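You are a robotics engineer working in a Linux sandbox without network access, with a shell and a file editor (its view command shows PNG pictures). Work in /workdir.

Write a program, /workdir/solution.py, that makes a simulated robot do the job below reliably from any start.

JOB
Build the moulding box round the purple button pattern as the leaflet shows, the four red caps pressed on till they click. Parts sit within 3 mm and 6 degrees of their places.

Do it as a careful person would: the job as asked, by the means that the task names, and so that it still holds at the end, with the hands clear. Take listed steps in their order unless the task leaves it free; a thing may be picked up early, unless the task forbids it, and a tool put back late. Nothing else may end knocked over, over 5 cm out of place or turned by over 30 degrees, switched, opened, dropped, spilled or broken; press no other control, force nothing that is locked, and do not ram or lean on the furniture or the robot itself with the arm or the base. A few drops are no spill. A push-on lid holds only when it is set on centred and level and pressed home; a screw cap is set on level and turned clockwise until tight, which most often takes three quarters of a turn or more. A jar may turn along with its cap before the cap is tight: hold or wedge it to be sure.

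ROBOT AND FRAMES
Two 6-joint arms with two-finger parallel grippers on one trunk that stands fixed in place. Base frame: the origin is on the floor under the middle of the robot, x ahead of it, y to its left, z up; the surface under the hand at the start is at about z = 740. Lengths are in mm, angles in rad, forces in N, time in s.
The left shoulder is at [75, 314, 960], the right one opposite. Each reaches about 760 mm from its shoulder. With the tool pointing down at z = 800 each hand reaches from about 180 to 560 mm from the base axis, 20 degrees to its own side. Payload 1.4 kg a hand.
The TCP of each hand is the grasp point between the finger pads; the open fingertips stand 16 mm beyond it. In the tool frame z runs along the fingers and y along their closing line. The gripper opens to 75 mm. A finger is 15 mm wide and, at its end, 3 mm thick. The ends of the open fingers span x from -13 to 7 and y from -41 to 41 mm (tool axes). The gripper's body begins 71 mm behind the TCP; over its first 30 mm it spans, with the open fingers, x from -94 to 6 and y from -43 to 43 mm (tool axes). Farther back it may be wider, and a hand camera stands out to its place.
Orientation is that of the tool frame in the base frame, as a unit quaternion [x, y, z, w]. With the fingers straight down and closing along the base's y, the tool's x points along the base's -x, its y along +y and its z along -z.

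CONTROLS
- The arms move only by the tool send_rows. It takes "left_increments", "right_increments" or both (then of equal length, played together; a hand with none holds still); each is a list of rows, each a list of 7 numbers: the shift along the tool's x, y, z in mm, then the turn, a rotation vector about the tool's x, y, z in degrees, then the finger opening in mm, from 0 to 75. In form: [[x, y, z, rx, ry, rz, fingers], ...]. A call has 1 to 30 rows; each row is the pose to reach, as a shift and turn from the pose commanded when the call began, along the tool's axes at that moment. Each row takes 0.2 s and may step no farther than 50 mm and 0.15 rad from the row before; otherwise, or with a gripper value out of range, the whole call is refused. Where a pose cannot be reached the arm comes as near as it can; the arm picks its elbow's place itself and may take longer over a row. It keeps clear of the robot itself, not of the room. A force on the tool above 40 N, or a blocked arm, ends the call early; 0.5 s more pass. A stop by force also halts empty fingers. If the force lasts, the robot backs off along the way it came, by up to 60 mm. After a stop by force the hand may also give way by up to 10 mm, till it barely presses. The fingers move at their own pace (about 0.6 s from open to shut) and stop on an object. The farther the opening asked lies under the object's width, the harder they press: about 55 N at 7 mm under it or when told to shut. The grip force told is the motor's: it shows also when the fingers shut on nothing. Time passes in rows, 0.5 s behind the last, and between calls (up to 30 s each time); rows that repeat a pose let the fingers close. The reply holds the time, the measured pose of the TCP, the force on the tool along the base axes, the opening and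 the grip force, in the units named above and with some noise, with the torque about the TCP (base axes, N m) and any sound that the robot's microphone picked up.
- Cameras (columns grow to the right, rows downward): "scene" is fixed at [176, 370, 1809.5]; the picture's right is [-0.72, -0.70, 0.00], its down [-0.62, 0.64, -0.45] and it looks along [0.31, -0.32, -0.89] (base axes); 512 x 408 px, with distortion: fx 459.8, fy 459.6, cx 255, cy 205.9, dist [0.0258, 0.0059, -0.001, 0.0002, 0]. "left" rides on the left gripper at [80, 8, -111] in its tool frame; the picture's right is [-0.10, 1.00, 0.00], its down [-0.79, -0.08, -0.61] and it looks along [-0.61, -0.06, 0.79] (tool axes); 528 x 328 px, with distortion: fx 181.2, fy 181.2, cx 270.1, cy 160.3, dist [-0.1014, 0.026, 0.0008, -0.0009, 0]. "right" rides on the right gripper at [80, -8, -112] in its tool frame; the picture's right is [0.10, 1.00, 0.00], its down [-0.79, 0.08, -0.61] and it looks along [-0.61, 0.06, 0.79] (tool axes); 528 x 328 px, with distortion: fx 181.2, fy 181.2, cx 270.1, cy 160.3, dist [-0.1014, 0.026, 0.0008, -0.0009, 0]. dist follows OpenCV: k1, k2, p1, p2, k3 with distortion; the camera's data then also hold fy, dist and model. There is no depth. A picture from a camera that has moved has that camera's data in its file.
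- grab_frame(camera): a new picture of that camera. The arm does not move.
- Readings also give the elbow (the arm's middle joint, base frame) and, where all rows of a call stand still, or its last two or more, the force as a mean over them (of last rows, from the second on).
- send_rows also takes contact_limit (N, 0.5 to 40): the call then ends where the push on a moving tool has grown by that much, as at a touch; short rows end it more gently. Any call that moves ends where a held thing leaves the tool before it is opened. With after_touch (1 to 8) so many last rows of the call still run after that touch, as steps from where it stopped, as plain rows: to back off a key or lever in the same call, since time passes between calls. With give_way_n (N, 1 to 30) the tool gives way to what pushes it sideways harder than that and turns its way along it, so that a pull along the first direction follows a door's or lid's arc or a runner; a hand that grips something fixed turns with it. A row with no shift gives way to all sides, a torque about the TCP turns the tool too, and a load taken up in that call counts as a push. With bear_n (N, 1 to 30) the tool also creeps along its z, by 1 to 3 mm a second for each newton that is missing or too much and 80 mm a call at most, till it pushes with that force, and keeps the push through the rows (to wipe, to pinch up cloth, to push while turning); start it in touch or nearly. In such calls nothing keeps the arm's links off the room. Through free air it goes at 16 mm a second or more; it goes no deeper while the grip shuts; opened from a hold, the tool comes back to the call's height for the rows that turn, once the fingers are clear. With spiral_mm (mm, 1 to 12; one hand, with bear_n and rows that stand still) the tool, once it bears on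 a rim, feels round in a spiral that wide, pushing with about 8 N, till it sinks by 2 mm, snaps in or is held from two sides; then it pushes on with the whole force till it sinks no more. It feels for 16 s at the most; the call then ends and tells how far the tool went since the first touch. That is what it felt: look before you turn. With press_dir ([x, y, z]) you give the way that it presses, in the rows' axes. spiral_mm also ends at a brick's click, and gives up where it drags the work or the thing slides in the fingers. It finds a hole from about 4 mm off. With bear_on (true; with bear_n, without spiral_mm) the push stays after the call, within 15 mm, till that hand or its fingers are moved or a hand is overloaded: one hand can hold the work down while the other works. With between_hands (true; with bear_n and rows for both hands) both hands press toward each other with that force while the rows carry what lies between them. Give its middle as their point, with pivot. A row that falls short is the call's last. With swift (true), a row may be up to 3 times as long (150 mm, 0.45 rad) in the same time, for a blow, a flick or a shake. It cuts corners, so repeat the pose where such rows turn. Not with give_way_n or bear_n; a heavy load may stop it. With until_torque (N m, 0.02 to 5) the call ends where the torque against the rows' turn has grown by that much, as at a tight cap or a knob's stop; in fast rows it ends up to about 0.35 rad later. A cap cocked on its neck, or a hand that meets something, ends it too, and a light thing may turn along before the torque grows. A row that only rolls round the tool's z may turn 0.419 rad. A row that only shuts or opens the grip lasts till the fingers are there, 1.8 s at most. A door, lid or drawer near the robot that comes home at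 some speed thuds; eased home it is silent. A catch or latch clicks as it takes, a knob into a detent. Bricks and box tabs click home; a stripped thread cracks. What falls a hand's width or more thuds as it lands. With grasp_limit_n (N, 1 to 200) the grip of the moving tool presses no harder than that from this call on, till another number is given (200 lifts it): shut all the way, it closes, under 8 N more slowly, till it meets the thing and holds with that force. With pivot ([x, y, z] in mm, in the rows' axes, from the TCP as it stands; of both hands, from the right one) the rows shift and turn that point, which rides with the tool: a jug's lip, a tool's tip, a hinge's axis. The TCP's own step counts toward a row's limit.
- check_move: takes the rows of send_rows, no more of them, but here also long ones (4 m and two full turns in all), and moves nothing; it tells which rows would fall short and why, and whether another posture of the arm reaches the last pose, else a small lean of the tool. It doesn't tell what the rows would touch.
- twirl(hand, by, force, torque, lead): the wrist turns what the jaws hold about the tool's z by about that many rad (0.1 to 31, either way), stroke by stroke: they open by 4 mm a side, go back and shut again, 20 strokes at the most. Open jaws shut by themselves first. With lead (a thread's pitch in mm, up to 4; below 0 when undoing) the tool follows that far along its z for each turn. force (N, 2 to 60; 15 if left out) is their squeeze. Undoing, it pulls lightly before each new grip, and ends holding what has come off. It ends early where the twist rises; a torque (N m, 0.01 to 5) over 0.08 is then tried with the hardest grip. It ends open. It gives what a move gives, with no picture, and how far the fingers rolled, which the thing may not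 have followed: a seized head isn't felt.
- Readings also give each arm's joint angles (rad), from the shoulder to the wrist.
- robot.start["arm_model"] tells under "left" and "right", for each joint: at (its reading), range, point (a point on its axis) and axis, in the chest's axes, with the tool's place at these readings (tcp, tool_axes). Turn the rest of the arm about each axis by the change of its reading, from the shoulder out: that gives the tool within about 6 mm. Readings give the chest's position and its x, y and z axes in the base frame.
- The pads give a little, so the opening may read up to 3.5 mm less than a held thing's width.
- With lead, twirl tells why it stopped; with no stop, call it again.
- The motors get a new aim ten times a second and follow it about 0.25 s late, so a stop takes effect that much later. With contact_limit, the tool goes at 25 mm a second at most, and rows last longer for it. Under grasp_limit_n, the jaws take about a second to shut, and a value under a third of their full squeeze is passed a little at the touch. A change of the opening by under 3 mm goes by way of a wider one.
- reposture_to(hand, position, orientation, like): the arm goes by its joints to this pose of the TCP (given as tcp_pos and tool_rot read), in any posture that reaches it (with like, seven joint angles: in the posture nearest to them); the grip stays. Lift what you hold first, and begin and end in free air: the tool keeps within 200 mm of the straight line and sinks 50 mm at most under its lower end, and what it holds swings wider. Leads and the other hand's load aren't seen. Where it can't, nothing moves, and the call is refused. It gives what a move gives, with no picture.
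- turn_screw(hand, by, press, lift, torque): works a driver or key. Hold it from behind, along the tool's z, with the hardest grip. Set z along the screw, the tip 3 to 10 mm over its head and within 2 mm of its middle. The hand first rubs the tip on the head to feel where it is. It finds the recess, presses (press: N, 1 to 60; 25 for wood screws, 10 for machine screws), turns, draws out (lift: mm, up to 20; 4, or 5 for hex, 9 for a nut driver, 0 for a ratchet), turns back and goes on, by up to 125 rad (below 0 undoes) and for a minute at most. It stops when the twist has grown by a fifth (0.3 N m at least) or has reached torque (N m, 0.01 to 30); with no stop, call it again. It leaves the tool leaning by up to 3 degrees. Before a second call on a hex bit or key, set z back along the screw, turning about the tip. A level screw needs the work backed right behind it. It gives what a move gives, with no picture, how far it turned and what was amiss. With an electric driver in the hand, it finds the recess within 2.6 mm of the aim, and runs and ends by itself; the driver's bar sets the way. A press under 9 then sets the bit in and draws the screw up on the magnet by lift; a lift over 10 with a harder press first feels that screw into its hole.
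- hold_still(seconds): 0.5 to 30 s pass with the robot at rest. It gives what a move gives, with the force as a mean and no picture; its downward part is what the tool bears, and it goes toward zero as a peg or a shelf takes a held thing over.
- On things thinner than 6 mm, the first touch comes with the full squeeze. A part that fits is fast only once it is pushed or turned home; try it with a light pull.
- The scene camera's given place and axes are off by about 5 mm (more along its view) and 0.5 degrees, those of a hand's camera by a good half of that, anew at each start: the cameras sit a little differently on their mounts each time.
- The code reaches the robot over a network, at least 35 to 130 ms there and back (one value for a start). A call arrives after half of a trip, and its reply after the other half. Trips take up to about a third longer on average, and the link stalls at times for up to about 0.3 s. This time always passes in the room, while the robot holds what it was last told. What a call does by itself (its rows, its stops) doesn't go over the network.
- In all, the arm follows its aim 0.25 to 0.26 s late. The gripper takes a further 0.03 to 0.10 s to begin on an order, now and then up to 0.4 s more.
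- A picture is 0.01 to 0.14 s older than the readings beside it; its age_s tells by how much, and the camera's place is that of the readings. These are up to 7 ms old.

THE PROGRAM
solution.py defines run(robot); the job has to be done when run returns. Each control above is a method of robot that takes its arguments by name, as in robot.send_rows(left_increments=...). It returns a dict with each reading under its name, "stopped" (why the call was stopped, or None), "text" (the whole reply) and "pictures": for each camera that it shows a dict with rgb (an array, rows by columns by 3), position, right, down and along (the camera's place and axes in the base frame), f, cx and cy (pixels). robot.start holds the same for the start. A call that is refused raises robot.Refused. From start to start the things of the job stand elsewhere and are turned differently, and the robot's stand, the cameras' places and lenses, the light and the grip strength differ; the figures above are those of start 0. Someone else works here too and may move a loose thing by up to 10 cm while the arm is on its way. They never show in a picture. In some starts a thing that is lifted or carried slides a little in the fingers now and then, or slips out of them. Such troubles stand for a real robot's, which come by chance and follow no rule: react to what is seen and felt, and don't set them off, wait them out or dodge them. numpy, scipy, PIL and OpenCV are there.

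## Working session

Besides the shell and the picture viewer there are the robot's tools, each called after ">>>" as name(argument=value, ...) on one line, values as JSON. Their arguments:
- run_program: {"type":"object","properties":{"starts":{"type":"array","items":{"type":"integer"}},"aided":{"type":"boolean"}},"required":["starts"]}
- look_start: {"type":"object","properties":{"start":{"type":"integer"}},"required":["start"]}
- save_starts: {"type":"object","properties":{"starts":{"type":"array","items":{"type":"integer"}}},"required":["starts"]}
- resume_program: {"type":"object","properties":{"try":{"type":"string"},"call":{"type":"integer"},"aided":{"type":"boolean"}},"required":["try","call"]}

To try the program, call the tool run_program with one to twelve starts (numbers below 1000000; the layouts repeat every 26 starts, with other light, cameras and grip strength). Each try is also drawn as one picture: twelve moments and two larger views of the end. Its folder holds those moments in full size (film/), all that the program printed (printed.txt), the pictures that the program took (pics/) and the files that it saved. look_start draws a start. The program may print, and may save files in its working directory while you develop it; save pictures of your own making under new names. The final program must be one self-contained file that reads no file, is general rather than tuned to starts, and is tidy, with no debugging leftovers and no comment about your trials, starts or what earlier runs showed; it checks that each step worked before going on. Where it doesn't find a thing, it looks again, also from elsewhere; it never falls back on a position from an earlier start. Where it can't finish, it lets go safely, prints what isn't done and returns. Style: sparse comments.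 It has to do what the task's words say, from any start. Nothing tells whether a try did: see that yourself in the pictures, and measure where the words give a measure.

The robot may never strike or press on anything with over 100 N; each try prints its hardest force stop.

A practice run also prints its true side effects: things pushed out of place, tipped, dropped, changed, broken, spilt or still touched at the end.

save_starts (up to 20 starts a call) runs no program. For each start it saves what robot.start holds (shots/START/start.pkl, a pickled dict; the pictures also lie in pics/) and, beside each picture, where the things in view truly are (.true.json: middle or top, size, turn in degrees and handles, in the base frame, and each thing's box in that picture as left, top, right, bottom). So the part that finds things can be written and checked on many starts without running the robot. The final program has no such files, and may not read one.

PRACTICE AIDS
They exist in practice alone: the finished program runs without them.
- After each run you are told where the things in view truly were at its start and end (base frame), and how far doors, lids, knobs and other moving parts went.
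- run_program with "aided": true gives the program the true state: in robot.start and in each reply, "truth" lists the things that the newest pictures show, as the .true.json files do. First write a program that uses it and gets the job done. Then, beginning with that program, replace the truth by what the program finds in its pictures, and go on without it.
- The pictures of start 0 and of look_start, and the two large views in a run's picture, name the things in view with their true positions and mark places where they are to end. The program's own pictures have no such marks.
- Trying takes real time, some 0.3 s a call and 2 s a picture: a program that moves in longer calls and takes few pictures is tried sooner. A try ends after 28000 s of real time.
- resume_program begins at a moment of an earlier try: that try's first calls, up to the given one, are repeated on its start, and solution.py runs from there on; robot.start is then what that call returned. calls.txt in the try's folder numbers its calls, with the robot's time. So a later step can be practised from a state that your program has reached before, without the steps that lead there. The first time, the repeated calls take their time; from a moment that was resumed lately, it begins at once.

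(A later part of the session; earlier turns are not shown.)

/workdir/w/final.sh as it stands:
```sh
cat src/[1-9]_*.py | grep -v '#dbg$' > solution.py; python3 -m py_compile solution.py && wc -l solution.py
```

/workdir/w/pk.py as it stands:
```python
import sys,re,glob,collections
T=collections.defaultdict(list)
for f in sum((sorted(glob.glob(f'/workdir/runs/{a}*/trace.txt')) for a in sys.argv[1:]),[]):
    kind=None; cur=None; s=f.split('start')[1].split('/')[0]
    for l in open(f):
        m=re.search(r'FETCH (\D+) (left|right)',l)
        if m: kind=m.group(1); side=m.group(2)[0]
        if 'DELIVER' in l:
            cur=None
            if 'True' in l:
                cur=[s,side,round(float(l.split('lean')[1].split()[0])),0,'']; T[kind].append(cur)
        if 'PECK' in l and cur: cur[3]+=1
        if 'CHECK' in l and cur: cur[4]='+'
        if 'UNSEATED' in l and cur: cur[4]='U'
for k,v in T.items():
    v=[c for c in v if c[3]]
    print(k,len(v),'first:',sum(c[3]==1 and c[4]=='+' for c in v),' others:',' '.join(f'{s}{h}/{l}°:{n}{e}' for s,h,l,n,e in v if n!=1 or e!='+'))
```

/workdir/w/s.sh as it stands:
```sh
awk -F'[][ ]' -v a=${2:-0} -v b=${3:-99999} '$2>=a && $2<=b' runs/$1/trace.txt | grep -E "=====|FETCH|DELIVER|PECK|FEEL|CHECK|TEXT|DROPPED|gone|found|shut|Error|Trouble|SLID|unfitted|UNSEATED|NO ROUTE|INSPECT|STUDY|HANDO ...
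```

>>> run_program(starts=[276,277,280,283,284,285,261,266,278,260], aided=true)

```text
start 276: the program ran to its end; ended at 869 s after 642 calls; force stops 0; side effects: none; picture: runs/042_start276/film.png
truly, at the start (base frame, mm): purple button pattern middle [385.0, 44.0, 758.0], turned -80.0 degrees; green locating cone middle [402.0, 338.0, 759.0], turned -7.0 degrees; notched mould wall middle [595.0, 325.0, 773.0], turned -90.0 degrees; short mould wall middle [475.0, 325.0, 773.0], turned -90.0 degrees; green locating cone middle [368.0, 285.0, 759.0], turned -82.0 degrees; notched mould wall middle [655.0, 325.0, 773.0], turned -90.0 degrees; short mould wall middle [535.0, 325.0, 773.0], turned -90.0 degrees; grey sprue bridge middle [647.0, -180.0, 759.0], turned 75.0 degrees; yellow sprue pin middle [436.0, -279.0, 784.0], turned -159.0 degrees; red post cap middle [439.0, -211.0, 756.0], turned 9.0 degrees; red post cap middle [609.0, -324.0, 747.0], turned 107.0 degrees; red post cap middle [545.0, -131.0, 756.0], turned -11.0 degrees; red post cap middle [444.0, 134.0, 756.0], turned 22.0 degrees; slotted mould base middle [565.0, 80.0, 786.0], turned -90.0 degrees; mould work board middle [630.0, 80.0, 757.0], turned -90.0 degrees
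truly, at the end (base frame, mm): purple button pattern middle [565.0, 80.0, 773.0], turned -90.0 degrees; notched mould wall middle [617.0, 80.0, 793.0], turned -90.0 degrees; short mould wall middle [566.0, 12.0, 793.0], turned -180.0 degrees; notched mould wall middle [513.0, 79.0, 793.0], turned -90.0 degrees; short mould wall middle [565.0, 148.0, 793.0], turned -180.0 degrees; grey sprue bridge middle [565.0, 80.0, 816.0], turned 90.0 degrees; yellow sprue pin middle [564.0, 80.0, 815.0], turned -71.0 degrees; red post cap middle [513.0, 148.0, 824.0], turned 64.0 degrees; red post cap middle [617.0, 12.0, 824.0], turned 15.0 degrees; red post cap middle [513.0, 12.0, 824.0], turned 52.0 degrees; red post cap middle [617.0, 148.0, 824.0], turned -54.0 degrees
The moulding box is built.
cpu 66 calls 642

start 277: the program ran to its end; ended at 691 s after 523 calls; force stops 0; side effects: none; picture: runs/042_start277/film.png
truly, at the start (base frame, mm): purple button pattern middle [412.0, 265.0, 758.0], turned -83.0 degrees; green locating cone middle [621.0, 205.0, 759.0], turned 150.0 degrees; notched mould wall middle [595.0, 325.0, 773.0], turned -90.0 degrees; short mould wall middle [475.0, 325.0, 773.0], turned -90.0 degrees; green locating cone middle [423.0, 97.0, 759.0], turned -60.0 degrees; notched mould wall middle [655.0, 325.0, 773.0], turned -90.0 degrees; short mould wall middle [535.0, 325.0, 773.0], turned -90.0 degrees; grey sprue bridge middle [522.0, -174.0, 759.0], turned 91.0 degrees; yellow sprue pin middle [373.0, -41.0, 784.0], turned -113.0 degrees; red post cap middle [407.0, -160.0, 756.0], turned -105.0 degrees; red post cap middle [574.0, -286.0, 756.0], turned -58.0 degrees; red post cap middle [607.0,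 -57.0, 756.0], turned -177.0 degrees; red post cap middle [645.0, -163.0, 756.0], turned -114.0 degrees; slotted mould base middle [565.0, 80.0, 786.0], turned -90.0 degrees
truly, at the end (base frame, mm): purple button pattern middle [565.0, 81.0, 773.0], turned -90.0 degrees; notched mould wall middle [617.0, 81.0, 793.0], turned -90.0 degrees; short mould wall middle [565.0, 13.0, 793.0], turned -180.0 degrees; notched mould wall middle [513.0, 80.0, 793.0], turned -90.0 degrees; short mould wall middle [565.0, 149.0, 793.0], turned -180.0 degrees; grey sprue bridge middle [565.0, 81.0, 815.0], turned 90.0 degrees; yellow sprue pin middle [565.0, 81.0, 815.0], turned 3.0 degrees; red post cap middle [617.0, 149.0, 824.0], turned -79.0 degrees; red post cap middle [617.0, 13.0, 824.0], turned -1.0 degrees; red post cap middle [513.0, 13.0, 824.0], turned 176.0 degrees; red post cap middle [513.0, 149.0, 824.0], turned -112.0 degrees
The moulding box is built.
cpu 57 calls 523

start 280: the program ran to its end; ended at 694 s after 504 calls; force stops 0; side effects: none; picture: runs/042_start280/film.png
truly, at the start (base frame, mm): purple button pattern middle [346.0, 66.0, 758.0], turned -63.0 degrees; green locating cone middle [361.0, 295.0, 759.0], turned 103.0 degrees; notched mould wall middle [545.0, 225.0, 773.0], turned -90.0 degrees; short mould wall middle [425.0, 225.0, 773.0], turned -90.0 degrees; green locating cone middle [618.0, -252.0, 759.0], turned 124.0 degrees; notched mould wall middle [605.0, 225.0, 773.0], turned -90.0 degrees; short mould wall middle [485.0, 225.0, 773.0], turned -90.0 degrees; grey sprue bridge middle [633.0, -331.0, 759.0], turned 117.0 degrees; yellow sprue pin middle [466.0, -387.0, 784.0], turned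 1.0 degrees; red post cap middle [591.0, -184.0, 756.0], turned 129.0 degrees; red post cap middle [305.0, -158.0, 752.0], turned -56.0 degrees; red post cap middle [306.0, -240.0, 752.0], turned 59.0 degrees; red post cap middle [434.0, -153.0, 756.0], turned 10.0 degrees
truly, at the end (base frame, mm): purple button pattern middle [515.0, -20.0, 773.0], turned -90.0 degrees; notched mould wall middle [567.0, -19.0, 793.0], turned -90.0 degrees; short mould wall middle [515.0, -87.0, 793.0], turned 0.0 degrees; green locating cone middle [515.0, -73.0, 779.0], turned -132.0 degrees; notched mould wall middle [463.0, -19.0, 793.0], turned -90.0 degrees; short mould wall middle [515.0, 49.0, 793.0], turned 0.0 degrees; grey sprue bridge middle [515.0, -19.0, 815.0], turned 90.0 degrees; yellow sprue pin middle [515.0, -19.0, 815.0], turned -52.0 degrees; red post cap middle [463.0, 49.0, 824.0], turned 150.0 degrees; red post cap middle [567.0, 49.0, 824.0], turned 66.0 degrees; red post cap middle [463.0, -87.0, 824.0], turned 10.0 degrees; red post cap middle [567.0, -87.0, 824.0], turned 55.0 degrees
The moulding box is built.
cpu 60 calls 504

start 283: the program ran to its end; ended at 923 s after 707 calls; force stops 0; side effects: none; picture: runs/042_start283/film.png
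truly, at the start (base frame, mm): purple button pattern middle [385.0, -32.0, 758.0], turned -135.0 degrees; green locating cone middle [505.0, 219.0, 759.0], turned 126.0 degrees; notched mould wall middle [595.0, 225.0, 773.0], turned -90.0 degrees; short mould wall middle [475.0, 225.0, 773.0], turned -90.0 degrees; green locating cone middle [577.0, -152.0, 759.0], turned -17.0 degrees; notched mould wall middle [655.0, 225.0, 773.0], turned -90.0 degrees; short mould wall middle [535.0, 225.0, 773.0], turned -90.0 degrees; grey sprue bridge middle [501.0, -313.0, 759.0], turned -106.0 degrees; yellow sprue pin middle [451.0, -151.0, 784.0], turned -178.0 degrees; red post cap middle [559.0, -194.0, 756.0], turned -102.0 degrees; red post cap middle [608.0, -380.0, 756.0], turned 91.0 degrees; red post cap middle [463.0, -203.0, 756.0], turned 2.0 degrees; red post cap middle [415.0, -423.0, 747.0], turned -53.0 degrees; slotted mould base middle [565.0, -20.0, 786.0], turned -90.0 degrees; mould work board middle [630.0, -20.0, 757.0], turned -90.0 degrees
truly, at the end (base frame, mm): purple button pattern middle [565.0, -20.0, 773.0], turned -90.0 degrees; green locating cone middle [564.0, -73.0, 779.0], turned 176.0 degrees; notched mould wall middle [616.0, -20.0, 793.0], turned -90.0 degrees; short mould wall middle [565.0, 48.0, 793.0], turned 0.0 degrees; notched mould wall middle [513.0, -20.0, 793.0], turned -90.0 degrees; short mould wall middle [565.0, -88.0, 793.0], turned 0.0 degrees; grey sprue bridge middle [565.0, -20.0, 815.0], turned -90.0 degrees; yellow sprue pin middle [565.0, -20.0, 815.0], turned 140.0 degrees; red post cap middle [617.0, -88.0, 824.0], turned -107.0 degrees; red post cap middle [513.0, 48.0, 824.0], turned 129.0 degrees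; red post cap middle [513.0, -88.0, 824.0], turned -121.0 degrees; red post cap middle [617.0, 48.0, 824.0], turned 28.0 degrees
The moulding box is built.
cpu 74 calls 707

start 284: the program ran to its end; ended at 751 s after 529 calls; force stops 0; side effects: none; picture: runs/042_start284/film.png
truly, at the start (base frame, mm): purple button pattern middle [416.0, 28.0, 758.0], turned 52.0 degrees; green locating cone middle [430.0, 184.0, 759.0], turned -20.0 degrees; notched mould wall middle [595.0, 225.0, 773.0], turned -90.0 degrees; short mould wall middle [475.0, 225.0, 773.0], turned -90.0 degrees; green locating cone middle [569.0, -220.0, 759.0], turned -18.0 degrees; notched mould wall middle [655.0, 225.0, 773.0], turned -90.0 degrees; short mould wall middle [535.0, 225.0, 773.0], turned -90.0 degrees; grey sprue bridge middle [619.0, -404.0, 755.0], turned -13.0 degrees; yellow sprue pin middle [411.0, -96.0, 784.0], turned -176.0 degrees; red post cap middle [535.0, -287.0, 756.0], turned 5.0 degrees; red post cap middle [506.0, -366.0, 756.0], turned -161.0 degrees; red post cap middle [528.0, -238.0, 756.0], turned 21.0 degrees; red post cap middle [436.0, -296.0, 756.0], turned 1.0 degrees
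truly, at the end (base frame, mm): purple button pattern middle [565.0, -20.0, 773.0], turned -90.0 degrees; notched mould wall middle [617.0, -19.0, 793.0], turned -90.0 degrees; short mould wall middle [566.0, -87.0, 793.0], turned 0.0 degrees; green locating cone middle [565.0, -73.0, 779.0], turned 132.0 degrees; notched mould wall middle [513.0, -19.0, 793.0], turned -90.0 degrees; short mould wall middle [565.0, 49.0, 793.0], turned 0.0 degrees; grey sprue bridge middle [565.0, -19.0, 815.0], turned -90.0 degrees; yellow sprue pin middle [565.0, -20.0, 815.0], turned -78.0 degrees; red post cap middle [617.0, -87.0, 824.0], turned -75.0 degrees; red post cap middle [617.0, 49.0, 824.0], turned 159.0 degrees; red post cap middle [513.0, 49.0, 824.0], turned -38.0 degrees; red post cap middle [513.0, -87.0, 824.0], turned -151.0 degrees
The moulding box is built.
cpu 57 calls 529

start 285: the program ran to its end; ended at 775 s after 583 calls; force stops 0; side effects: none; picture: runs/042_start285/film.png
truly, at the start (base frame, mm): purple button pattern middle [405.0, 136.0, 758.0], turned -15.0 degrees; green locating cone middle [444.0, -182.0, 759.0], turned -35.0 degrees; notched mould wall middle [595.0, 225.0, 773.0], turned -90.0 degrees; short mould wall middle [475.0, 225.0, 773.0], turned -90.0 degrees; green locating cone middle [556.0, 123.0, 759.0], turned 169.0 degrees; notched mould wall middle [655.0, 225.0, 773.0], turned -90.0 degrees; short mould wall middle [535.0, 225.0, 773.0], turned -90.0 degrees; grey sprue bridge middle [703.0, -344.0, 757.0], turned -172.0 degrees; yellow sprue pin middle [390.0, -303.0, 784.0], turned -100.0 degrees; red post cap middle [514.0, -371.0, 756.0], turned 102.0 degrees; red post cap middle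 [629.0, -264.0, 756.0], turned 67.0 degrees; red post cap middle [636.0, -387.0, 756.0], turned -171.0 degrees; red post cap middle [443.0, -267.0, 756.0], turned 47.0 degrees
truly, at the end (base frame, mm): purple button pattern middle [565.0, -20.0, 773.0], turned -90.0 degrees; green locating cone middle [565.0, -73.0, 779.0], turned -82.0 degrees; notched mould wall middle [617.0, -20.0, 793.0], turned -90.0 degrees; short mould wall middle [564.0, -87.0, 793.0], turned 0.0 degrees; green locating cone middle [565.0, 35.0, 779.0], turned 121.0 degrees; notched mould wall middle [513.0, -20.0, 793.0], turned -90.0 degrees; short mould wall middle [565.0, 49.0, 793.0], turned 0.0 degrees; grey sprue bridge middle [565.0, -19.0, 816.0], turned -90.0 degrees; yellow sprue pin middle [565.0, -19.0, 815.0], turned -87.0 degrees; red post cap middle [617.0, -87.0, 824.0], turned 74.0 degrees; red post cap middle [513.0, 49.0, 824.0], turned 81.0 degrees; red post cap middle [617.0, 49.0, 824.0], turned -90.0 degrees; red post cap middle [513.0, -87.0, 824.0], turned -34.0 degrees
The moulding box is built.
cpu 64 calls 583

start 261: the program ran to its end; ended at 809 s after 640 calls; force stops 0; side effects: none; picture: runs/042_start261/film.png
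truly, at the start (base frame, mm): purple button pattern middle [439.0, 219.0, 758.0], turned -3.0 degrees; green locating cone middle [487.0, -52.0, 759.0], turned -178.0 degrees; notched mould wall middle [645.0, 325.0, 773.0], turned -90.0 degrees; short mould wall middle [525.0, 325.0, 773.0], turned -90.0 degrees; green locating cone middle [460.0, -266.0, 759.0], turned 65.0 degrees; notched mould wall middle [705.0, 325.0, 773.0], turned -90.0 degrees; short mould wall middle [585.0, 325.0, 773.0], turned -90.0 degrees; grey sprue bridge middle [660.0, -293.0, 756.0], turned -115.0 degrees; yellow sprue pin middle [473.0, 115.0, 784.0], turned -47.0 degrees; red post cap middle [423.0, -137.0, 756.0], turned -174.0 degrees; red post cap middle [554.0, -78.0, 756.0], turned 75.0 degrees; red post cap middle [614.0, -186.0, 756.0], turned -90.0 degrees; red post cap middle [511.0, -279.0, 756.0], turned 93.0 degrees
truly, at the end (base frame, mm): purple button pattern middle [615.0, 81.0, 773.0], turned -89.0 degrees; notched mould wall middle [667.0, 81.0, 793.0], turned -90.0 degrees; short mould wall middle [616.0, 13.0, 793.0], turned -180.0 degrees; green locating cone middle [616.0, 27.0, 779.0], turned -169.0 degrees; notched mould wall middle [563.0, 80.0, 793.0], turned -90.0 degrees; short mould wall middle [615.0, 149.0, 793.0], turned -180.0 degrees; grey sprue bridge middle [615.0, 80.0, 815.0], turned -90.0 degrees; yellow sprue pin middle [615.0, 80.0, 816.0], turned -65.0 degrees; red post cap middle [667.0, 13.0, 824.0], turned -98.0 degrees; red post cap middle [667.0, 149.0, 824.0], turned 108.0 degrees; red post cap middle [563.0, 12.0, 824.0], turned -127.0 degrees; red post cap middle [563.0, 148.0, 824.0], turned 158.0 degrees
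The moulding box is built.
cpu 72 calls 640

start 266: the program ran to its end; ended at 769 s after 561 calls; force stops 0; side effects: none; picture: runs/042_start266/film.png
truly, at the start (base frame, mm): purple button pattern middle [463.0, 287.0, 758.0], turned -3.0 degrees; green locating cone middle [439.0, 108.0, 759.0], turned 90.0 degrees; notched mould wall middle [645.0, 325.0, 773.0], turned -90.0 degrees; short mould wall middle [525.0, 325.0, 773.0], turned -90.0 degrees; green locating cone middle [542.0, -201.0, 759.0], turned 94.0 degrees; notched mould wall middle [705.0, 325.0, 773.0], turned -90.0 degrees; short mould wall middle [585.0, 325.0, 773.0], turned -90.0 degrees; grey sprue bridge middle [546.0, -288.0, 755.0], turned 152.0 degrees; yellow sprue pin middle [624.0, -224.0, 784.0], turned 173.0 degrees; red post cap middle [406.0, 54.0, 753.0], turned 88.0 degrees; red post cap middle [435.0, -275.0, 756.0], turned -115.0 degrees; red post cap middle [656.0, -297.0, 753.0], turned -151.0 degrees; red post cap middle [483.0, 107.0, 756.0], turned -143.0 degrees; slotted mould base middle [615.0, 80.0, 786.0], turned -90.0 degrees
truly, at the end (base frame, mm): purple button pattern middle [615.0, 79.0, 773.0], turned -90.0 degrees; green locating cone middle [615.0, 133.0, 779.0], turned -4.0 degrees; notched mould wall middle [667.0, 80.0, 793.0], turned -90.0 degrees; short mould wall middle [615.0, 12.0, 793.0], turned 0.0 degrees; green locating cone middle [615.0, 26.0, 779.0], turned 70.0 degrees; notched mould wall middle [563.0, 79.0, 793.0], turned -90.0 degrees; short mould wall middle [614.0, 148.0, 793.0], turned -180.0 degrees; grey sprue bridge middle [615.0, 80.0, 815.0], turned 90.0 degrees; yellow sprue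 pin middle [616.0, 81.0, 816.0], turned 149.0 degrees; red post cap middle [667.0, 148.0, 824.0], turned -146.0 degrees; red post cap middle [563.0, 12.0, 824.0], turned 1.0 degrees; red post cap middle [563.0, 148.0, 824.0], turned -59.0 degrees; red post cap middle [667.0, 12.0, 824.0], turned -68.0 degrees
The moulding box is built.
cpu 68 calls 561

start 278: the program ran to its end; ended at 978 s after 721 calls; force stops 0; side effects: none; picture: runs/042_start278/film.png
truly, at the start (base frame, mm): purple button pattern middle [452.0, 155.0, 758.0], turned 18.0 degrees; green locating cone middle [512.0, 245.0, 759.0], turned -9.0 degrees; notched mould wall middle [645.0, 175.0, 773.0], turned -90.0 degrees; short mould wall middle [525.0, 175.0, 773.0], turned -90.0 degrees; green locating cone middle [504.0, -63.0, 759.0], turned -115.0 degrees; notched mould wall middle [705.0, 175.0, 773.0], turned -90.0 degrees; short mould wall middle [585.0, 175.0, 773.0], turned -90.0 degrees; grey sprue bridge middle [703.0, -460.0, 755.0], turned 21.0 degrees; yellow sprue pin middle [492.0, -310.0, 784.0], turned 57.0 degrees; red post cap middle [551.0, -378.0, 756.0], turned 6.0 degrees; red post cap middle [537.0, -212.0, 756.0], turned -167.0 degrees; red post cap middle [702.0, -318.0, 756.0], turned -40.0 degrees; red post cap middle [409.0, -245.0, 753.0], turned 8.0 degrees
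truly, at the end (base frame, mm): purple button pattern middle [616.0, -70.0, 773.0], turned -90.0 degrees; notched mould wall middle [667.0, -70.0, 793.0], turned -90.0 degrees; short mould wall middle [615.0, -137.0, 793.0], turned 180.0 degrees; notched mould wall middle [563.0, -70.0, 793.0], turned -90.0 degrees; short mould wall middle [615.0, -2.0, 793.0], turned 0.0 degrees; grey sprue bridge middle [616.0, -69.0, 816.0], turned 90.0 degrees; yellow sprue pin middle [616.0, -69.0, 815.0], turned 22.0 degrees; red post cap middle [667.0, -2.0, 824.0], turned -37.0 degrees; red post cap middle [667.0, -138.0, 824.0], turned 115.0 degrees; red post cap middle [563.0, -1.0, 824.0], turned -33.0 degrees; red post cap middle [563.0, -137.0, 824.0], turned -110.0 degrees
The moulding box is built.
cpu 73 calls 721

start 260: the program ran to its end; ended at 826 s after 568 calls; force stops 0; side effects: none; picture: runs/042_start260/film.png
truly, at the start (base frame, mm): purple button pattern middle [369.0, 282.0, 758.0], turned 179.0 degrees; green locating cone middle [517.0, 275.0, 759.0], turned -149.0 degrees; notched mould wall middle [545.0, 275.0, 773.0], turned -90.0 degrees; short mould wall middle [425.0, 275.0, 773.0], turned -90.0 degrees; green locating cone middle [322.0, 135.0, 759.0], turned -106.0 degrees; notched mould wall middle [605.0, 275.0, 773.0], turned -90.0 degrees; short mould wall middle [485.0, 275.0, 773.0], turned -90.0 degrees; grey sprue bridge middle [370.0, -242.0, 759.0], turned -23.0 degrees; yellow sprue pin middle [521.0, -179.0, 784.0], turned -17.0 degrees; red post cap middle [569.0, -320.0, 756.0], turned -137.0 degrees; red post cap middle [323.0, 30.0, 756.0], turned -59.0 degrees; red post cap middle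 [605.0, -122.0, 756.0], turned -31.0 degrees; red post cap middle [351.0, -27.0, 756.0], turned -139.0 degrees; slotted mould base middle [515.0, 30.0, 786.0], turned -90.0 degrees; mould work board middle [580.0, 30.0, 757.0], turned -90.0 degrees
truly, at the end (base frame, mm): purple button pattern middle [515.0, 30.0, 773.0], turned -90.0 degrees; notched mould wall middle [567.0, 31.0, 793.0], turned -90.0 degrees; short mould wall middle [516.0, -37.0, 793.0], turned -180.0 degrees; notched mould wall middle [463.0, 30.0, 793.0], turned 90.0 degrees; short mould wall middle [515.0, 99.0, 793.0], turned -180.0 degrees; grey sprue bridge middle [514.0, 30.0, 815.0], turned -90.0 degrees; yellow sprue pin middle [515.0, 31.0, 816.0], turned -76.0 degrees; red post cap middle [567.0, -37.0, 824.0], turned -177.0 degrees; red post cap middle [567.0, 99.0, 824.0], turned -114.0 degrees; red post cap middle [463.0, -37.0, 824.0], turned 54.0 degrees; red post cap middle [463.0, 99.0, 824.0], turned -154.0 degrees
The moulding box is built.
cpu 60 calls 568
```

```bash
cd /workdir && export OMP_NUM_THREADS=1; sh w/final.sh; python3 w/pk.py 042; grep -E "DROPPED|UNSEATED|SLID|NO ROUTE|gone|HANDOVER|SHOVE|unfitted|TEXT" runs/042_*/trace.txt | grep -v "snap" | cut -c1-160; for d in runs/042_*; do echo -n "$(grep -c 'heard: snap' $d/trace.txt) "; done; sh w/s.sh 041_start263 500 600 | cut -c1-120; sh w/s.sh 041_start274 490 590 | cut -c1-120
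```

```text
2498 solution.py
pattern 10 first: 10  others: 
cone 20 first: 20  others: 
notched wall 20 first: 19  others: 260l/30°:2+
short wall 20 first: 17  others: 278r/49°:3+ 283l/48°:5+ 283l/30°:5+
cap 41 first: 39  others: 261l/53°:3+ 276r/48°:6
bridge 11 first: 10  others: 285r/43°:3
pin 10 first: 10  others: 
runs/042_start261/trace.txt:[468 589s] TEXT stopped in row 5 (left hand): the arm was blocked; the commanded pose is now the measured one
runs/042_start261/trace.txt:[470 592s] TEXT stopped in row 6 (left hand): the arm was blocked; the commanded pose is now the measured one
runs/042_start266/trace.txt:[77 116s] gone cone [-175.84   28.21    9.99]
runs/042_start266/trace.txt:[387 528s] TEXT stopped in row 5 (left hand): the arm was blocked; the commanded pose is now the measured one
runs/042_start266/trace.txt:[428 584s] TEXT stopped in row 5 (right hand): the arm was blocked; the commanded pose is now the measured one
runs/042_start266/trace.txt:[443 608s]   unfitted 0.96 27
runs/042_start277/trace.txt:[360 480s] TEXT stopped in row 5 (right hand): the arm was blocked; the commanded pose is now the measured one
runs/042_start278/trace.txt:[633 858s]   unfitted 0.27 55
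runs/042_start283/trace.txt:[497 640s] TEXT stopped in row 5 (right hand): the arm was blocked; the commanded pose is now the measured one
runs/042_start283/trace.txt:[499 643s] TEXT stopped in row 6 (right hand): the arm was blocked; the commanded pose is now the measured one
runs/042_start284/trace.txt:[106 175s] gone cone [   3.89 -200.13    9.99]
runs/042_start285/trace.txt:[512 675s] SLID [18.73 -0.06  1.21 -0.64  1.51 -0.34]
4 4 4 4 4 4 4 4 4 4 [503 680s] PECK 0 0 0 read [-1.32 -0.5  -1.43]
[506 683s] FEEL [-0.74 -0.26 -1.19 -0.01  0.78  0.21] read [-0.44 -0.42 -1.02]
[513 690s] PECK 0 0.80 0 read [-0.83 -1.07 -1.03]
[516 693s] FEEL [-0.34 -0.99 -1.19 -0.22  0.83  0.22] read [-0.2  -0.89 -0.81]
[527 704s] PECK 0 -0.80 0 read [-0.03  0.84  0.84]
[530 707s] FEEL [ 2.56  1.66 -0.09  0.16  0.2  -0.01] read [2.83 1.44 0.7 ]
[542 718s] PECK 0 0 0.90 read [0.14 0.57 0.68]
[545 721s] FEEL [ 1.96  0.48 -0.25 -0.02 -0.12  0.93] read [1.92 1.57 0.69]
[555 730s] PECK 0 0 -0.90 read [-0.79 -0.11 -4.94]
[558 733s] FEEL [ 2.45  0.17 -6.65 -0.24 -0.05 -0.75] read [ 2.71  0.06 -5.67]
[562 737s] CHECK bridge 0.96 1.00 298 [ 2.33 -0.38  0.88] [ 2.32  0.18 -0.38 -0.34 -0.27 -0.77] [2.08 1.96 1.97]
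[565 742s] CHECK bridge 0.94 0.97 576 [1.84 0.37 0.93] [ 1.83  0.21  0.37 -0.63  0.05 -0.68] [2.03 1.91 1.91]
[565 742s] ===== pin
[565 742s] FETCH pin right 0.00 [  40.66 -256.91   52.  ] lean 11.88 opening 44 rise 26.95
[575 760s] shut 0.59 24.20 26
[578 762s] DELIVER True [-0.   0.  31.3] tilt 0.00 lean 11.48 depth 45.00
[587 774s] PECK 0 0 0 read [-1.53 -0.96 -6.79]
[589 774s] FEEL [-1.22 -1.31 -7.24 -0.68  0.83  0.41] read [-1.12 -0.44 -6.71]
[592 778s] FEEL [ 0.16  0.8  -0.06  0.46 -0.19 -0.06] read [0.46 0.87 0.49]
[599 784s] CHECK pin 1.00 0.94 68 [ 1.08 -1.95  1.42] [-0.64 -0.87 -1.95 -1.12 -0.88 -0.01] [2.06 1.96 1.94]
[490 673s] DELIVER True [ 0.  -0.  56.1] tilt 0.00 lean 24.53 depth 6.80
[503 691s] PECK 0 0 0 read [-1.31 -1.02 -1.48]
[506 694s] FEEL [-0.43 -0.27 -0.97 -0.54  0.66  0.13] read [-0.62 -0.74 -1.19]
[512 700s] PECK 0 0.80 0 read [-1.3  -1.06 -1.22]
[515 703s] FEEL [-0.42 -0.46 -0.75 -0.35  0.43  0.28] read [-0.29 -0.66 -0.93]
[527 715s] PECK 0 -0.80 0 read [-0.14  0.74 -0.35]
[530 718s] FEEL [ 3.1   1.23 -0.45  0.05 -0.35 -0.02] read [ 3.2   1.38 -0.3 ]
[542 728s] PECK 0 0 0.90 read [-0.3   0.28 -0.34]
[545 732s] FEEL [ 1.98  0.59 -0.21 -0.18 -0.08  0.89] read [ 1.68  1.28 -0.09]
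[551 738s] PECK 0 0 -0.90 read [-0.64 -0.28 -5.98]
[553 738s] FEEL [-0.45 -0.21 -5.84 -0.23  0.88 -1.05] read [-0.03 -0.17 -5.54]
[557 742s] CHECK bridge 0.87 0.88 302 [ 0.15 -0.48  1.04] [-0.05 -0.14 -0.48 -0.28 -0.07 -1.  ] [1.87 1.75 1.75]
[557 742s] ===== pin
[557 742s] FETCH pin right 0.00 [-185.64 -319.8    51.98] lean 23.81 opening 44 rise 27.61
[567 755s] shut 0.58 24.00 26
[570 757s] DELIVER True [-0.  -0.  31.3] tilt 0.00 lean 24.21 depth 45.00
[580 770s] PECK 0 0 0 read [-1.98 -1.56 -7.65]
[582 771s] FEEL [-2.04 -1.32 -7.67 -0.51  1.36 -0.33] read [-1.7  -1.34 -7.6 ]
[585 775s] FEEL [-0.24 -0.34 -0.41  0.24  0.09  0.15] read [ 0.74 -1.14 -0.15]
[590 779s] CHECK pin 0.98 1.00 56 [ 0.92 -0.34  1.1 ] [-0.48 -0.78 -0.34  1.03 -0.4   0.13] [2.1  1.98 1.98]
```

```bash
cd /workdir && sh w/final.sh && python3 - <<'E'
import ast,re,collections
s=open('solution.py').read(); t=ast.parse(s)
words=collections.Counter(re.findall(r'[A-Za-z_]\w*',s))
for n in ast.walk(t):
    if isinstance(n,(ast.FunctionDef,ast.ClassDef)) and words[n.name]<2 and not n.name.startswith('__'): print('unused def',n.name)
    if isinstance(n,(ast.Import,ast.ImportFrom)):
        for a in n.names:
            if words[(a.asname or a.name).split('.')[0]]<2: print('unused import',a.name)
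for n in t.body:
    if isinstance(n,ast.Assign):
        for x in ast.walk(n.targets[0]):
            if isinstance(x,ast.Name) and words[x.id]<2: print('unused const',x.id)
# unused locals and params
for f in ast.walk(t):
    if isinstance(f,ast.FunctionDef):
        loads={x.id for x in ast.walk(f) if isinstance(x,ast.Name) and isinstance(x.ctx,ast.Load)}
        stores={x.id for x in ast.walk(f) if isinstance(x,ast.Name) and isinstance(x.ctx,ast.Store)}|{a.arg for a in f.args.args}
        u=stores-loads-{'_','self'}
        if u: print('unused local',f.name,u)
attrs=collections.Counter(x.attr for x in ast.walk(t) if isinstance(x,ast.Attribute) and isinstance(x.ctx,ast.Load))
for x in ast.walk(t):
    if isinstance(x,ast.Attribute) and isinstance(x.ctx,ast.Store) and not attrs[x.attr]: print('unread attr',x.attr)
print('long',[(i+1,len(l)) for i,l in enumerate(s.splitlines()) if len(l)>128])
E
grep -nE "note\(|keep\(|truth|open\(|pickle|dbg|traceback|print\(|\bstart\b|trial|TODO" solution.py | cut -c1-170; grep -c "#" solution.py; sed -n 1,30p solution.py
```

```text
2498 solution.py
unused def run
unread attr solid
long []
63:def gap(T, start):
64:    """The nudge that takes start to T."""
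65:    return np.r_[T[:3, 3] - start[:3, 3], rotvec(T[:3, :3] @ start[:3, :3].T)]
700:        start = (np.arange(len(line)) - np.repeat(np.cumsum(cuts) - cuts, cuts)) / cuts[line]
702:                for s in (start, start + 1 / cuts[line]))
708:        return line[piece], start[piece] + (1 - (total[piece] - marks) / length[piece]) / cuts[line[piece]]
1331:        self.robot, self.side, self.reply = robot, side, robot.start
1332:        self.kin = Kinematics(robot.start["arm_model"][side], robot.start["chest position"])
1333:        self.q = self.kin.joints_of(robot.start, side)
1337:        self.read_mount = inverse(self.kin.pose(self.q)) @ Picture(robot.start["pictures"][side]).read
1415:            start, batch, rows = inverse(self.kin.pose(self.command)), rows[:30], rows[30:]
1416:            steps = [start @ self.kin.pose(q) for q in batch]
1519:        start, step = self.tool(), gap(goal, self.tool())
1521:        return self.follow([self.joints(nudged(start, step * share)) for share in shares], gently=True)
2380:            for start, searches in ((nominal, ()), (nominal, (NARROW,)), (released, (NARROW,))):
2381:                part.pose = start
2496:            print("Stopped:", error)
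2498:    print("Not done: " + ", ".join(missing) if missing else "The moulding box is built.")
19
import collections
import functools
import itertools
import math

import cv2
import numpy as np
from scipy.spatial import ConvexHull
from scipy.spatial.transform import Rotation

X, Y, Z = np.eye(3)
SIDES = ("left", "right")


# ---------------------------------------------------------------- frames

def norm(v):
    return float(np.linalg.norm(v))


def unit(v):
    v = np.asarray(v, float)
    return v / np.maximum(np.linalg.norm(v, axis=-1, keepdims=True), 1e-12)


def rotation(vec):
    return cv2.Rodrigues(np.asarray(vec, float).reshape(3, 1))[0]


def rotvec(R):
```

```bash
cd /workdir && grep -n "solid\b" src/*.py | head -20; grep -n "#" solution.py | cut -c1-170; cat src/6_arm.py
```

```text
src/2_shapes.py:78:        """Distance, solid and surface normal of each unit ray's first hit."""
src/2_shapes.py:130:            for solid in body.shape.solids:
src/2_shapes.py:131:                self.stamp(solid, body.pose)
src/2_shapes.py:133:    def stamp(self, solid, pose):
src/2_shapes.py:134:        corners = apply(pose, solid.corners)[:, :2] - self.CORNER
src/2_shapes.py:139:        for a, b, c, d in solid.planes @ inverse(pose):
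src/3_kit.py:132:        for solid, axis in itertools.product(self.shape.solids, [Y] if self.round else [X, Y, Z]):
src/3_kit.py:133:            size = np.ptp(solid.corners, axis=0)
src/3_kit.py:135:            if width > 60 or not solid.marked or STUFF[solid.stuff] != self.colour:
src/3_kit.py:139:                pose = frame(solid.centre + spot, R) @ frame(depth * Z - TIP_CORNERS.mean(0))
src/4_vision.py:116:        ends, body, solid, pitch = [], [], [], []
src/4_vision.py:122:                solid.append(owner)
src/4_vision.py:124:        ends, body, solid, pitch = (np.concatenate(a) for a in (ends, body, solid, pitch))
src/4_vision.py:131:        self.body, self.solid = body[line], solid[line]
15:# ---------------------------------------------------------------- frames
107:# ---------------------------------------------------------------- kinematics
202:# ---------------------------------------------------------------- shapes
375:# ---------------------------------------------------------------- the kit
376:# All places are in the base's frame: its middle at board level, x toward the leaflet, y toward the wall racks.
428:HALO = Shape([lathe([(19, 0), (19, 76)], "yellow")])  # a standing pin tips at the least touch
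561:# ---------------------------------------------------------------- pictures
935:# ---------------------------------------------------------------- the bench
942:        self.leniency = 0.0  # mm of their usual room that the fingers may do without to get at it
1198:            part.put(None)  # a shadow
1256:# ---------------------------------------------------------------- the arms
1583:# ---------------------------------------------------------------- looking round
1607:        arm.synced = False  # a stop of the other arm would reset this one's command too
1756:# ---------------------------------------------------------------- planning
1759:CHEST = (885, 930), (183, 130)  # at two heights, how far ahead of the robot's middle the hand must stay
2100:# ---------------------------------------------------------------- the job
2108:# Where to feel for a seat: mm along and across the camera's line of sight, and degrees about the vertical.
2294:        if arm.held.kind.name == "pin":  # the bridge has play and goes along with it
2304:        lead = -3 * arc[0] / arc[2] * X * (kind.name == "bridge")  # its feet pass the walls before it enters the notches


# ---------------------------------------------------------------- the arms

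FLEX = np.array([0, 1.1, 1.1, 7, 7, 7]) / 1000
LAGS = np.array([[-7, -9, -19, -21, -17, -15], [7, 14, 13, 21, 17, 15]]) / 1000
GIVE = 1 / np.array([80, 80, 80, 10, 10, 10]) + FLEX
LINK = Shape([box((-50, 50), (-55, 55), (-45, 300), "finger", marked=False)])
WRIST = Shape([box((-110, 10), (-50, 50), (-290, -170), "finger", marked=False)] + HAND_CAMERA)


class Calibration:
    """Kalman filter for where an arm's camera truly is at given joint readings."""

    def __init__(self, kin, stand, lens):
        self.kin, self.stand, self.lens = kin, stand, lens
        self.offset, self.sag, self.local = np.zeros(6), FLEX.copy(), np.zeros(6)
        self.play = np.array([-3, -2, -0.5, -1, -2, -1]) / 1000
        self.drift = spread_of(0.5, 0.1).diagonal()
        joints = np.r_[[10, 15, 20, 45, 25, 40], FLEX * 300, [0.8] * 6] / 1000
        self.spread = np.diag(np.r_[spread_of(10, 0.8).diagonal(), spread_of(3, 0.3).diagonal(), joints ** 2, self.drift])
        self.seen_at = np.zeros(6)

    @property
    def usual(self):
        """The joints' errors under a usual load."""
        return self.offset + self.sag * [0, 7.5, 4.2, 0.4, 0, 0]

    def memory(self, q):
        return math.exp(-norm(q - self.seen_at) ** 2 / 0.3 ** 2)

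    def angles(self, q, way):
        return q + self.offset + self.sag * self.kin.loads(q) + self.play * way

    def camera(self, q, way):
        return nudged(self.stand @ self.kin.pose(self.angles(q, way)) @ self.lens, self.local * self.memory(q))

    def expect(self, q, way):
        """The camera's pose with its covariance, as the prior for a new picture."""
        keep = self.memory(q)
        self.local, self.seen_at = self.local * keep, q
        self.spread[-6:] *= keep
        self.spread[:, -6:] *= keep
        self.spread[-6:, -6:] += np.diag(self.drift) * (1.04 - keep ** 2)
        self.spread[:6, :6] += spread_of((0.08, 0.08, 0), (0, 0, 0.005))
        pose = self.camera(q, way)
        T, points, axes = self.kin.chain(self.angles(q, way))
        T, points, axes = self.stand @ T, apply(self.stand, points), axes @ self.stand[:3, :3].T
        J = np.vstack([np.cross(axes, pose[:3, 3] - points).T, axes.T])
        rigid = [np.block([[np.eye(3), skew(at - pose[:3, 3])], [np.zeros((3, 3)), np.eye(3)]])
                 for at in (points[0], T[:3, 3])]
        self.design = np.hstack([rigid[0], rigid[1] @ twice(T[:3, :3]), J, J * self.kin.loads(q), J * way, np.eye(6)])
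        return pose, self.design @ self.spread @ self.design.T

    def update(self, nudge, spread):
        prior = self.design @ self.spread @ self.design.T
        gain = np.linalg.solve(prior, self.design @ self.spread).T
        self.spread -= gain @ (prior - spread) @ gain.T
        stand, lens, offset, sag, play, local = (gain @ nudge).reshape(6, 6)
        self.stand = pivoted(apply(self.stand, self.kin.base), stand) @ self.stand
        self.lens = pivoted(np.zeros(3), lens) @ self.lens
        self.offset, self.sag = self.offset + offset, self.sag + sag
        self.play, self.local = self.play + play, self.local + local


class Trouble(Exception):
    pass


class Dropped(Exception):
    pass


class Arm:
    """One arm, moved joint by joint with its friction allowed for. Poses are true ones, in the base's frame."""

    def __init__(self, robot, side):
        self.robot, self.side, self.reply = robot, side, robot.start
        self.kin = Kinematics(robot.start["arm_model"][side], robot.start["chest position"])
        self.q = self.kin.joints_of(robot.start, side)
        self.command, self.synced, self.way = self.q.copy(), False, np.zeros(6)
        self.kicks = np.array([[-3, -5, -1, -15, -10, -6], [3, 5, 1, 15, 10, 6]]) / 1000
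        self.width, self.snapped, self.barred = 75.0, False, []
        self.read_mount = inverse(self.kin.pose(self.q)) @ Picture(robot.start["pictures"][side]).read
        self.mount, self.mount_spread = self.read_mount.copy(), spread_of(3, 0.3)
        self.calibration = Calibration(self.kin, np.eye(4), self.read_mount.copy())
        self.balance = np.ones(3)
        self.held, self.in_hand, self.anchor, self.held_width = None, None, None, 0.0

    @property
    def opening(self):
        return self.reply[self.side + "_width"]

    def grips(self, width):
        return width - 4.5 < self.opening < width + 1.5

    def tool(self, q=None):
        return self.calibration.camera(self.q if q is None else q, self.way) @ inverse(self.mount)

    def rough_joints(self, poses, least_bend=0.0):
        c = self.calibration
        return self.kin.solve(inverse(c.stand) @ poses @ self.mount @ inverse(c.lens), least_bend) - c.usual

    def joints(self, pose):
        """The readings at which the tool has this pose, or comes nearest to it."""
        q, c = self.rough_joints(pose, 0.2), self.calibration
        for _ in range(2):
            error = gap(self.tool(q), c.stand @ self.kin.pose(q + c.usual) @ c.lens @ inverse(self.mount))
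            q = self.rough_joints(nudged(pose, -error), 0.2)
        return np.clip(q, self.kin.low + 0.05, self.kin.high - 0.05)

    def bodies(self, links=False):
        """The hand as its own camera sees it, or the whole arm."""
        tool = self.tool()
        bodies = [Body(hand_shape(round(2 * self.opening)), tool)]
        if self.held:
            bodies.append(Body(self.held.kind.shape, tool @ self.in_hand))
        if links:
            joints = apply(self.calibration.stand, self.kin.chain(self.q)[1])
            bodies += [Body(LINK, frame(a, swing(Z, b - a))) for a, b in zip(joints[1:3], joints[2:4])]
            bodies.append(Body(WRIST, tool))
        return bodies

    def points(self, width=None):
        points = hand_points(round(max(self.opening, self.width) if width is None else width))[0]
        return np.vstack([points, apply(self.in_hand, self.held.kind.points)]) if self.held else points

    def lag(self, way, q=None):
        """How far the command must lead joints that go up (1) or down (-1), or hold still (0)."""
        load = self.kin.loads(self.q if q is None else q)[1]
        band = LAGS + np.outer([-0.0033, 0.0018], np.eye(6)[1]) * load
        return band.mean(0) + way * (band[1] - band[0]) / 2

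    def take(self, reply):
        before, self.reply, self.q = self.q, reply, self.kin.joints_of(reply, self.side)
        self.way = np.clip(self.way + (self.q - before) / 0.003, -1, 1)
        self.listen(reply)

    def listen(self, reply):
        self.snapped |= any(line.startswith("heard") and "snap" in line for line in reply["text"].splitlines())
        return reply

    def repose(self, q):
        """Go to a posture by its absolute pose; unlike plain rows, this leaves the commanded pose exactly known."""
        T = self.kin.pose(q)
        try:
            self.take(self.robot.reposture_to(hand=self.side, position=T[:3, 3].tolist(), like=np.insert(q, 2, 0).tolist(),
                                              orientation=Rotation.from_matrix(T[:3, :3]).as_quat().tolist()))
        except self.robot.Refused:
            return
        self.command, self.synced = (self.q.copy(), False) if self.reply["stopped"] else (q, True)

    def send(self, commands, width=None, gently=False):
        """Play joint commands as rows. False if the robot cut them short."""
        self.width = self.width if width is None else float(np.clip(width, 0, 75))
        rows, done = [], True
        for a, b in zip([self.command, *commands], commands):
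            step = gap(self.kin.pose(b), self.kin.pose(a))
            count = max(math.ceil(max(norm(step[:3]) / 44, norm(step[3:]) / 0.13)), 1)
            rows += list(np.linspace(a, b, count + 1)[1:])
        while rows and done:
            start, batch, rows = inverse(self.kin.pose(self.command)), rows[:30], rows[30:]
            steps = [start @ self.kin.pose(q) for q in batch]
            increments = [[*T[:3, 3].tolist(), *np.degrees(rotvec(T[:3, :3])).tolist(), self.width] for T in steps]
            self.take(self.robot.send_rows(**{self.side + "_increments": increments}, **({"give_way_n": 30} if gently else {})))
            done = not self.reply["stopped"] and "out of reach" not in self.reply["text"]
            self.command, self.synced = (batch[-1], self.synced) if done else (self.q.copy(), False)
        if not done:
            self.repose(self.q + self.lag(0))
        if self.held and self.opening < 2:
            raise Dropped
        return done

    def follow(self, path, width=None, gently=False, rest=False):
        """Move along joint angles, each command leading by the friction of the way that its joint goes."""
        at, way, commands = self.q.copy(), np.zeros(6), []
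        for q in path:
            step = q - at
            moving = (np.abs(step) > 0.003) | (step * way > 0)
            at, way = np.where(moving, q, at), np.where(moving, np.sign(step), way)
            commands.append(at + self.lag(way, at))
        done = self.send(commands + commands[-1:] + [at + self.lag(0, at)] * rest, width, gently)
        self.way = np.where(way != 0, way, self.way)
        return done

    def rest(self, width=None):
        """Take the drive out of the joints, so that nothing springs when the fingers open or shut."""
        self.send([self.q + self.lag(0)], gently=True)
        if width is not None:
            self.send([self.command], width)

    def kick(self, change):
        """Move joints by a few milliradians with short pulses past their friction."""
        q, wanted = self.q, np.abs(change) > 0.0008
        row, gain = (change > 0).astype(int), np.array([0.9, 0.8, 0.8, 0.55, 0.45, 0.5])
        pulse = np.where(wanted, q + self.lag(np.sign(change)) + self.kicks[row, range(6)] + change / gain, q + self.lag(0))
        lead = [np.r_[pulse[:3], (q + self.lag(0))[3:]]] * int(wanted[:3].any())
        self.send(lead + [pulse, q + change + self.lag(0)], gently=True)
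        short = np.clip((change - (self.q - q)) / gain, -0.006, 0.006)
        self.kicks[row, range(6)] += 0.25 * short * (wanted & (np.abs(change) < 0.012))
        note('kick', change * 1000, (self.q - q) * 1000)  #dbg

    def slopes(self, point):
        """How a point on the tool shifts, and the tool turns, with each joint."""
        stand = self.calibration.stand
        _, points, axes = self.kin.chain(self.calibration.angles(self.q, self.way))
        axes = axes @ stand[:3, :3].T
        return np.vstack([np.cross(axes, apply(self.tool(), point) - apply(stand, points)).T, axes.T])

    def errors(self, goal, point, tolerance, above=None):
        """How far the tool is from a pose in shares of the tolerance, and how each joint changes that.

        With above, the tool is to wait that much higher, where the shoulder alone can bring it to the pose.
        """
        J, error = self.slopes(point), gap(goal @ frame(point), self.tool() @ frame(point))
        scale = np.diag(1 / tolerance)
        if above is not None:
            arc = J[:, 1] / J[2, 1]
            error, scale = error + arc * above, scale @ (np.eye(6) - np.outer(arc - np.eye(6)[2], np.eye(6)[2]))
        return scale @ error, scale @ J

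    def settle(self, goal, point, tolerance, above=None, tries=8):
        """Bring the tool within the tolerance of a pose, with the wrist alone where that will do.

        Returns what is left of the error, in shares of the tolerance.
        """
        history, zeal = [], np.ones(6)
        while True:
            error, J = self.errors(goal, point, tolerance, above)
            note('settle', error * tolerance * [1, 1, 1, 57, 57, 57])  #dbg
            history.append(np.abs(error).max())
            blocked = len(history) > 3 and min(history[-3:]) > max(0.85 * history[-4], 5)
            if history[-1] < 1 or len(history) > tries or blocked:
                return history[-1]
            for joints in ([3, 4, 5], [2, 3, 4, 5], [1, 3, 4, 5], [0, 3, 4, 5], [1, 2, 3, 4, 5], range(6)):
                change, some = np.zeros(6), J[:, joints]
                change[joints] = np.linalg.solve(some.T @ some + np.eye(len(joints)) / 0.06 ** 2, some.T @ error)
                if np.abs(error - J @ change).max() < 0.7:
                    break
            before, step = self.q, change / zeal
            if np.abs(step).max() > 0.022:
                self.follow([self.q + step * share for share in (0.3, 0.55, 0.8, 1)], gently=True, rest=True)
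            else:
                self.kick(step)
            overshoot = (self.q - before) / np.where(np.abs(change) > 0.008, change, np.inf)
            zeal *= np.where(overshoot > 1.5, np.minimum(overshoot, 2), 1)

    def plunge(self, point, depth):
        """Let a point on the tool down by the shoulder alone, so that the other joints keep their aim."""
        step = np.eye(6)[1] * -depth / self.slopes(point)[2, 1]
        self.follow([self.q + step * share for share in (0.3, 0.55, 0.8, 1)], gently=True)

    def wiggle(self, point, drive):
        """Bear down by the shoulder while the wrist shakes off its friction, so that a chamfer can guide the part."""
        base = self.q + self.lag(np.eye(6)[1]) + np.eye(6)[1] * -drive / self.slopes(point)[2, 1]
        swing = np.array([0, 0, 0, 44, 35, 27]) / 1000
        signs = [(1, 1, 1), (-1, 1, -1), (-1, -1, 1), (1, -1, -1), (1, 1, -1), (1, -1, 1), (-1, -1, -1), (-1, 1, 1), (0, 0, 0)]
        self.send([base + swing * np.r_[0, 0, 0, s] for s in signs], gently=True)

    def lower(self, goal, beyond=0.0, pace=4.0):
        """Go straight down to a pose, and aim some millimetres beyond it."""
        heights = np.arange(-beyond, self.tool()[2, 3] - goal[2, 3] - pace / 2, pace)[::-1]
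        return self.follow([self.joints(shifted(goal, h * Z)) for h in heights if h > -beyond] +
                           [self.joints(shifted(goal, -beyond * Z))], gently=True)

    def slide(self, goal):
        """Go to a nearby pose in a straight line."""
        start, step = self.tool(), gap(goal, self.tool())
        shares = np.linspace(0, 1, 2 + int(norm(step[:3]) / 7))[1:]
        return self.follow([self.joints(nudged(start, step * share)) for share in shares], gently=True)

    def press(self, point, forces):
        """Push down at a point on the tool with these forces in turn."""
        q, give = self.q, GIVE * (self.slopes(point)[2] / -1000)
        push = [q + self.lag(np.sign(give) * np.minimum(np.abs(give) * force / 0.02, 1)) + give * force for force in forces]
        self.send(push + push[-1:])
        note('press', forces[-1], (self.q - q) * 1000, self.reply[self.side + '_contact_force'])  #dbg

    def column(self, pose, rise):
        """Joint angles from a pose straight up, in growing steps."""
        count = math.ceil(math.sqrt(rise / 1.6))
        return [self.joints(shifted(pose, rise * (k / count) ** 1.6 * Z)) for k in range(1, count + 1)]

    def travel(self, goal, ground, width=None):
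        """Go straight up, across at a height that clears everything, and straight down. The jaws move up there."""
        ends, points = (self.tool(), goal), self.points()
        if width is not None:
            points = np.vstack([points, self.points(width)])
        floors = [apply(T, points)[:, 2].min() for T in ends]
        sweep = np.linalg.norm(apply(ends[0], points) - apply(ends[1], points), axis=1).max()
        options = []
        for level in np.arange(max(min(floors), 90) if sweep > 90 else min(floors), max(*floors, 220) + 13, 12):
            rises = [max(level - floor, 0) for floor in floors]
            a, b = (self.joints(shifted(T, rise * Z)) for T, rise in zip(ends, rises))
            across = np.linspace(a, b, 2 + int(sweep / 20))
            room = ground.clearance(placed(np.array([self.tool(q) for q in across]), points)).min()
            options.append((-room + level / 100, rises, a, b))
            if room >= min(4 + sweep / 4, 22):
                options = options[-1:]
                break
        _, rises, a, b = min(options, key=lambda option: option[0])
        count = math.ceil(max(sweep / 32, np.abs(b - a).max() / 0.08, 1))
        across = [a + (b - a) * (1 - math.cos(math.pi * k / count)) / 2 for k in range(1, count + 1)]
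        down = self.column(goal, rises[1])[::-1][1:] + [self.joints(goal)]
        up = self.column(ends[0], rises[0])
        if up and (not self.synced or width not in (None, self.width)):
            self.follow(up)
            up = []
        if not self.synced:
            self.repose(a + self.lag(0))
        arrived = self.follow(up + across + down, width)
        if arrived:
            self.repose(self.command)
        return arrived

    def shoot(self):
        picture = Picture(self.listen(self.robot.grab_frame(camera=self.side))["pictures"][self.side], self.balance)
        self.q = self.kin.refine(self.q, picture.read @ inverse(self.read_mount))
        return picture

    def fit_fingers(self, picture, bodies):
        """Refine where the camera sits on the hand from the fingers' outline."""
        tool = self.tool()
        R, doubtful = twice(tool[:3, :3]), self.mount_spread[0, 0] > 1
        fingers, picture.robot = Body(picture.robot[0].shape, tool, True), []
        fit = Fit([(picture, [fingers], bodies)], tool[:3, 3], R @ self.mount_spread @ R.T, (4, 3, 2),
                  (NARROW,) * int(doubtful))
        if fit.quality > 0.6 and fit.count > 40:
            self.mount, self.mount_spread = inverse(fit.motion @ tool) @ picture.pose, R.T @ fit.spread @ R
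        picture.robot = self.bodies()
```

```bash
cd /workdir && sed -n 108,140p src/4_vision.py; grep -n "def edges" -A16 src/2_shapes.py; grep -n "\.edges(\|\.lines(\|\.outline(" src/*.py w/dev.py; grep -n "\.solid\b" w/dev.py src/x_log.py
```

```text
    return depth, body, stuff, normal


class Edges:
    """Points on the model's visible edges, with the colour step that the picture should show there."""

    def __init__(self, picture, bodies, spacing=3.0):
        eye = picture.pose[:3, 3]
        ends, body, solid, pitch = [], [], [], []
        for i, b in enumerate(bodies):
            if b.marked:
                lines, owner = b.shape.outline(apply(inverse(b.pose), eye))
                ends.append(apply(b.pose, lines))
                body.append(np.full(len(lines), i))
                solid.append(owner)
                pitch.append(np.clip(b.shape.radii[owner] / 50, 0.6, 2.5) * spacing)
        ends, body, solid, pitch = (np.concatenate(a) for a in (ends, body, solid, pitch))
        line, share = self.spread(picture, ends, pitch)
        points = ends[line, 0] + (ends[line, 1] - ends[line, 0]) * share[:, None]
        uv = picture.pixels(points)
        keep = picture.inside(uv) & (np.linalg.norm(points - eye, axis=1) > 50)
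        keep[keep] = cast(eye, unit(points[keep] - eye), bodies)[0] > np.linalg.norm(points[keep] - eye, axis=1) - 0.6
        line, self.points, self.uv = line[keep], points[keep], uv[keep]
        self.body, self.solid = body[line], solid[line]
        self.slopes = picture.slopes(self.points)
        self.tangent = unit(np.einsum("nij,nj->ni", self.slopes, ends[line, 1] - ends[line, 0]))
        self.normal = self.tangent[:, ::-1] * [1, -1]
        self.describe(picture, bodies)

    @staticmethod
    def spread(picture, ends, pitch):
        """Shares along the lines that lie about evenly spaced in the picture."""
        cuts = np.ceil(np.linalg.norm(ends[:, 1] - ends[:, 0], axis=1) / 25).astype(int)
src/4_vision.py:119:                lines, owner = b.shape.outline(apply(inverse(b.pose), eye))
src/4_vision.py:255:            edges = self.edges(*views[-1], 4)
src/4_vision.py:283:        edges = self.edges(*self.views[-1], 2)
src/4_vision.py:305:        edges = self.edges(*view, 3 if len(view[1]) > 1 else 2)
```

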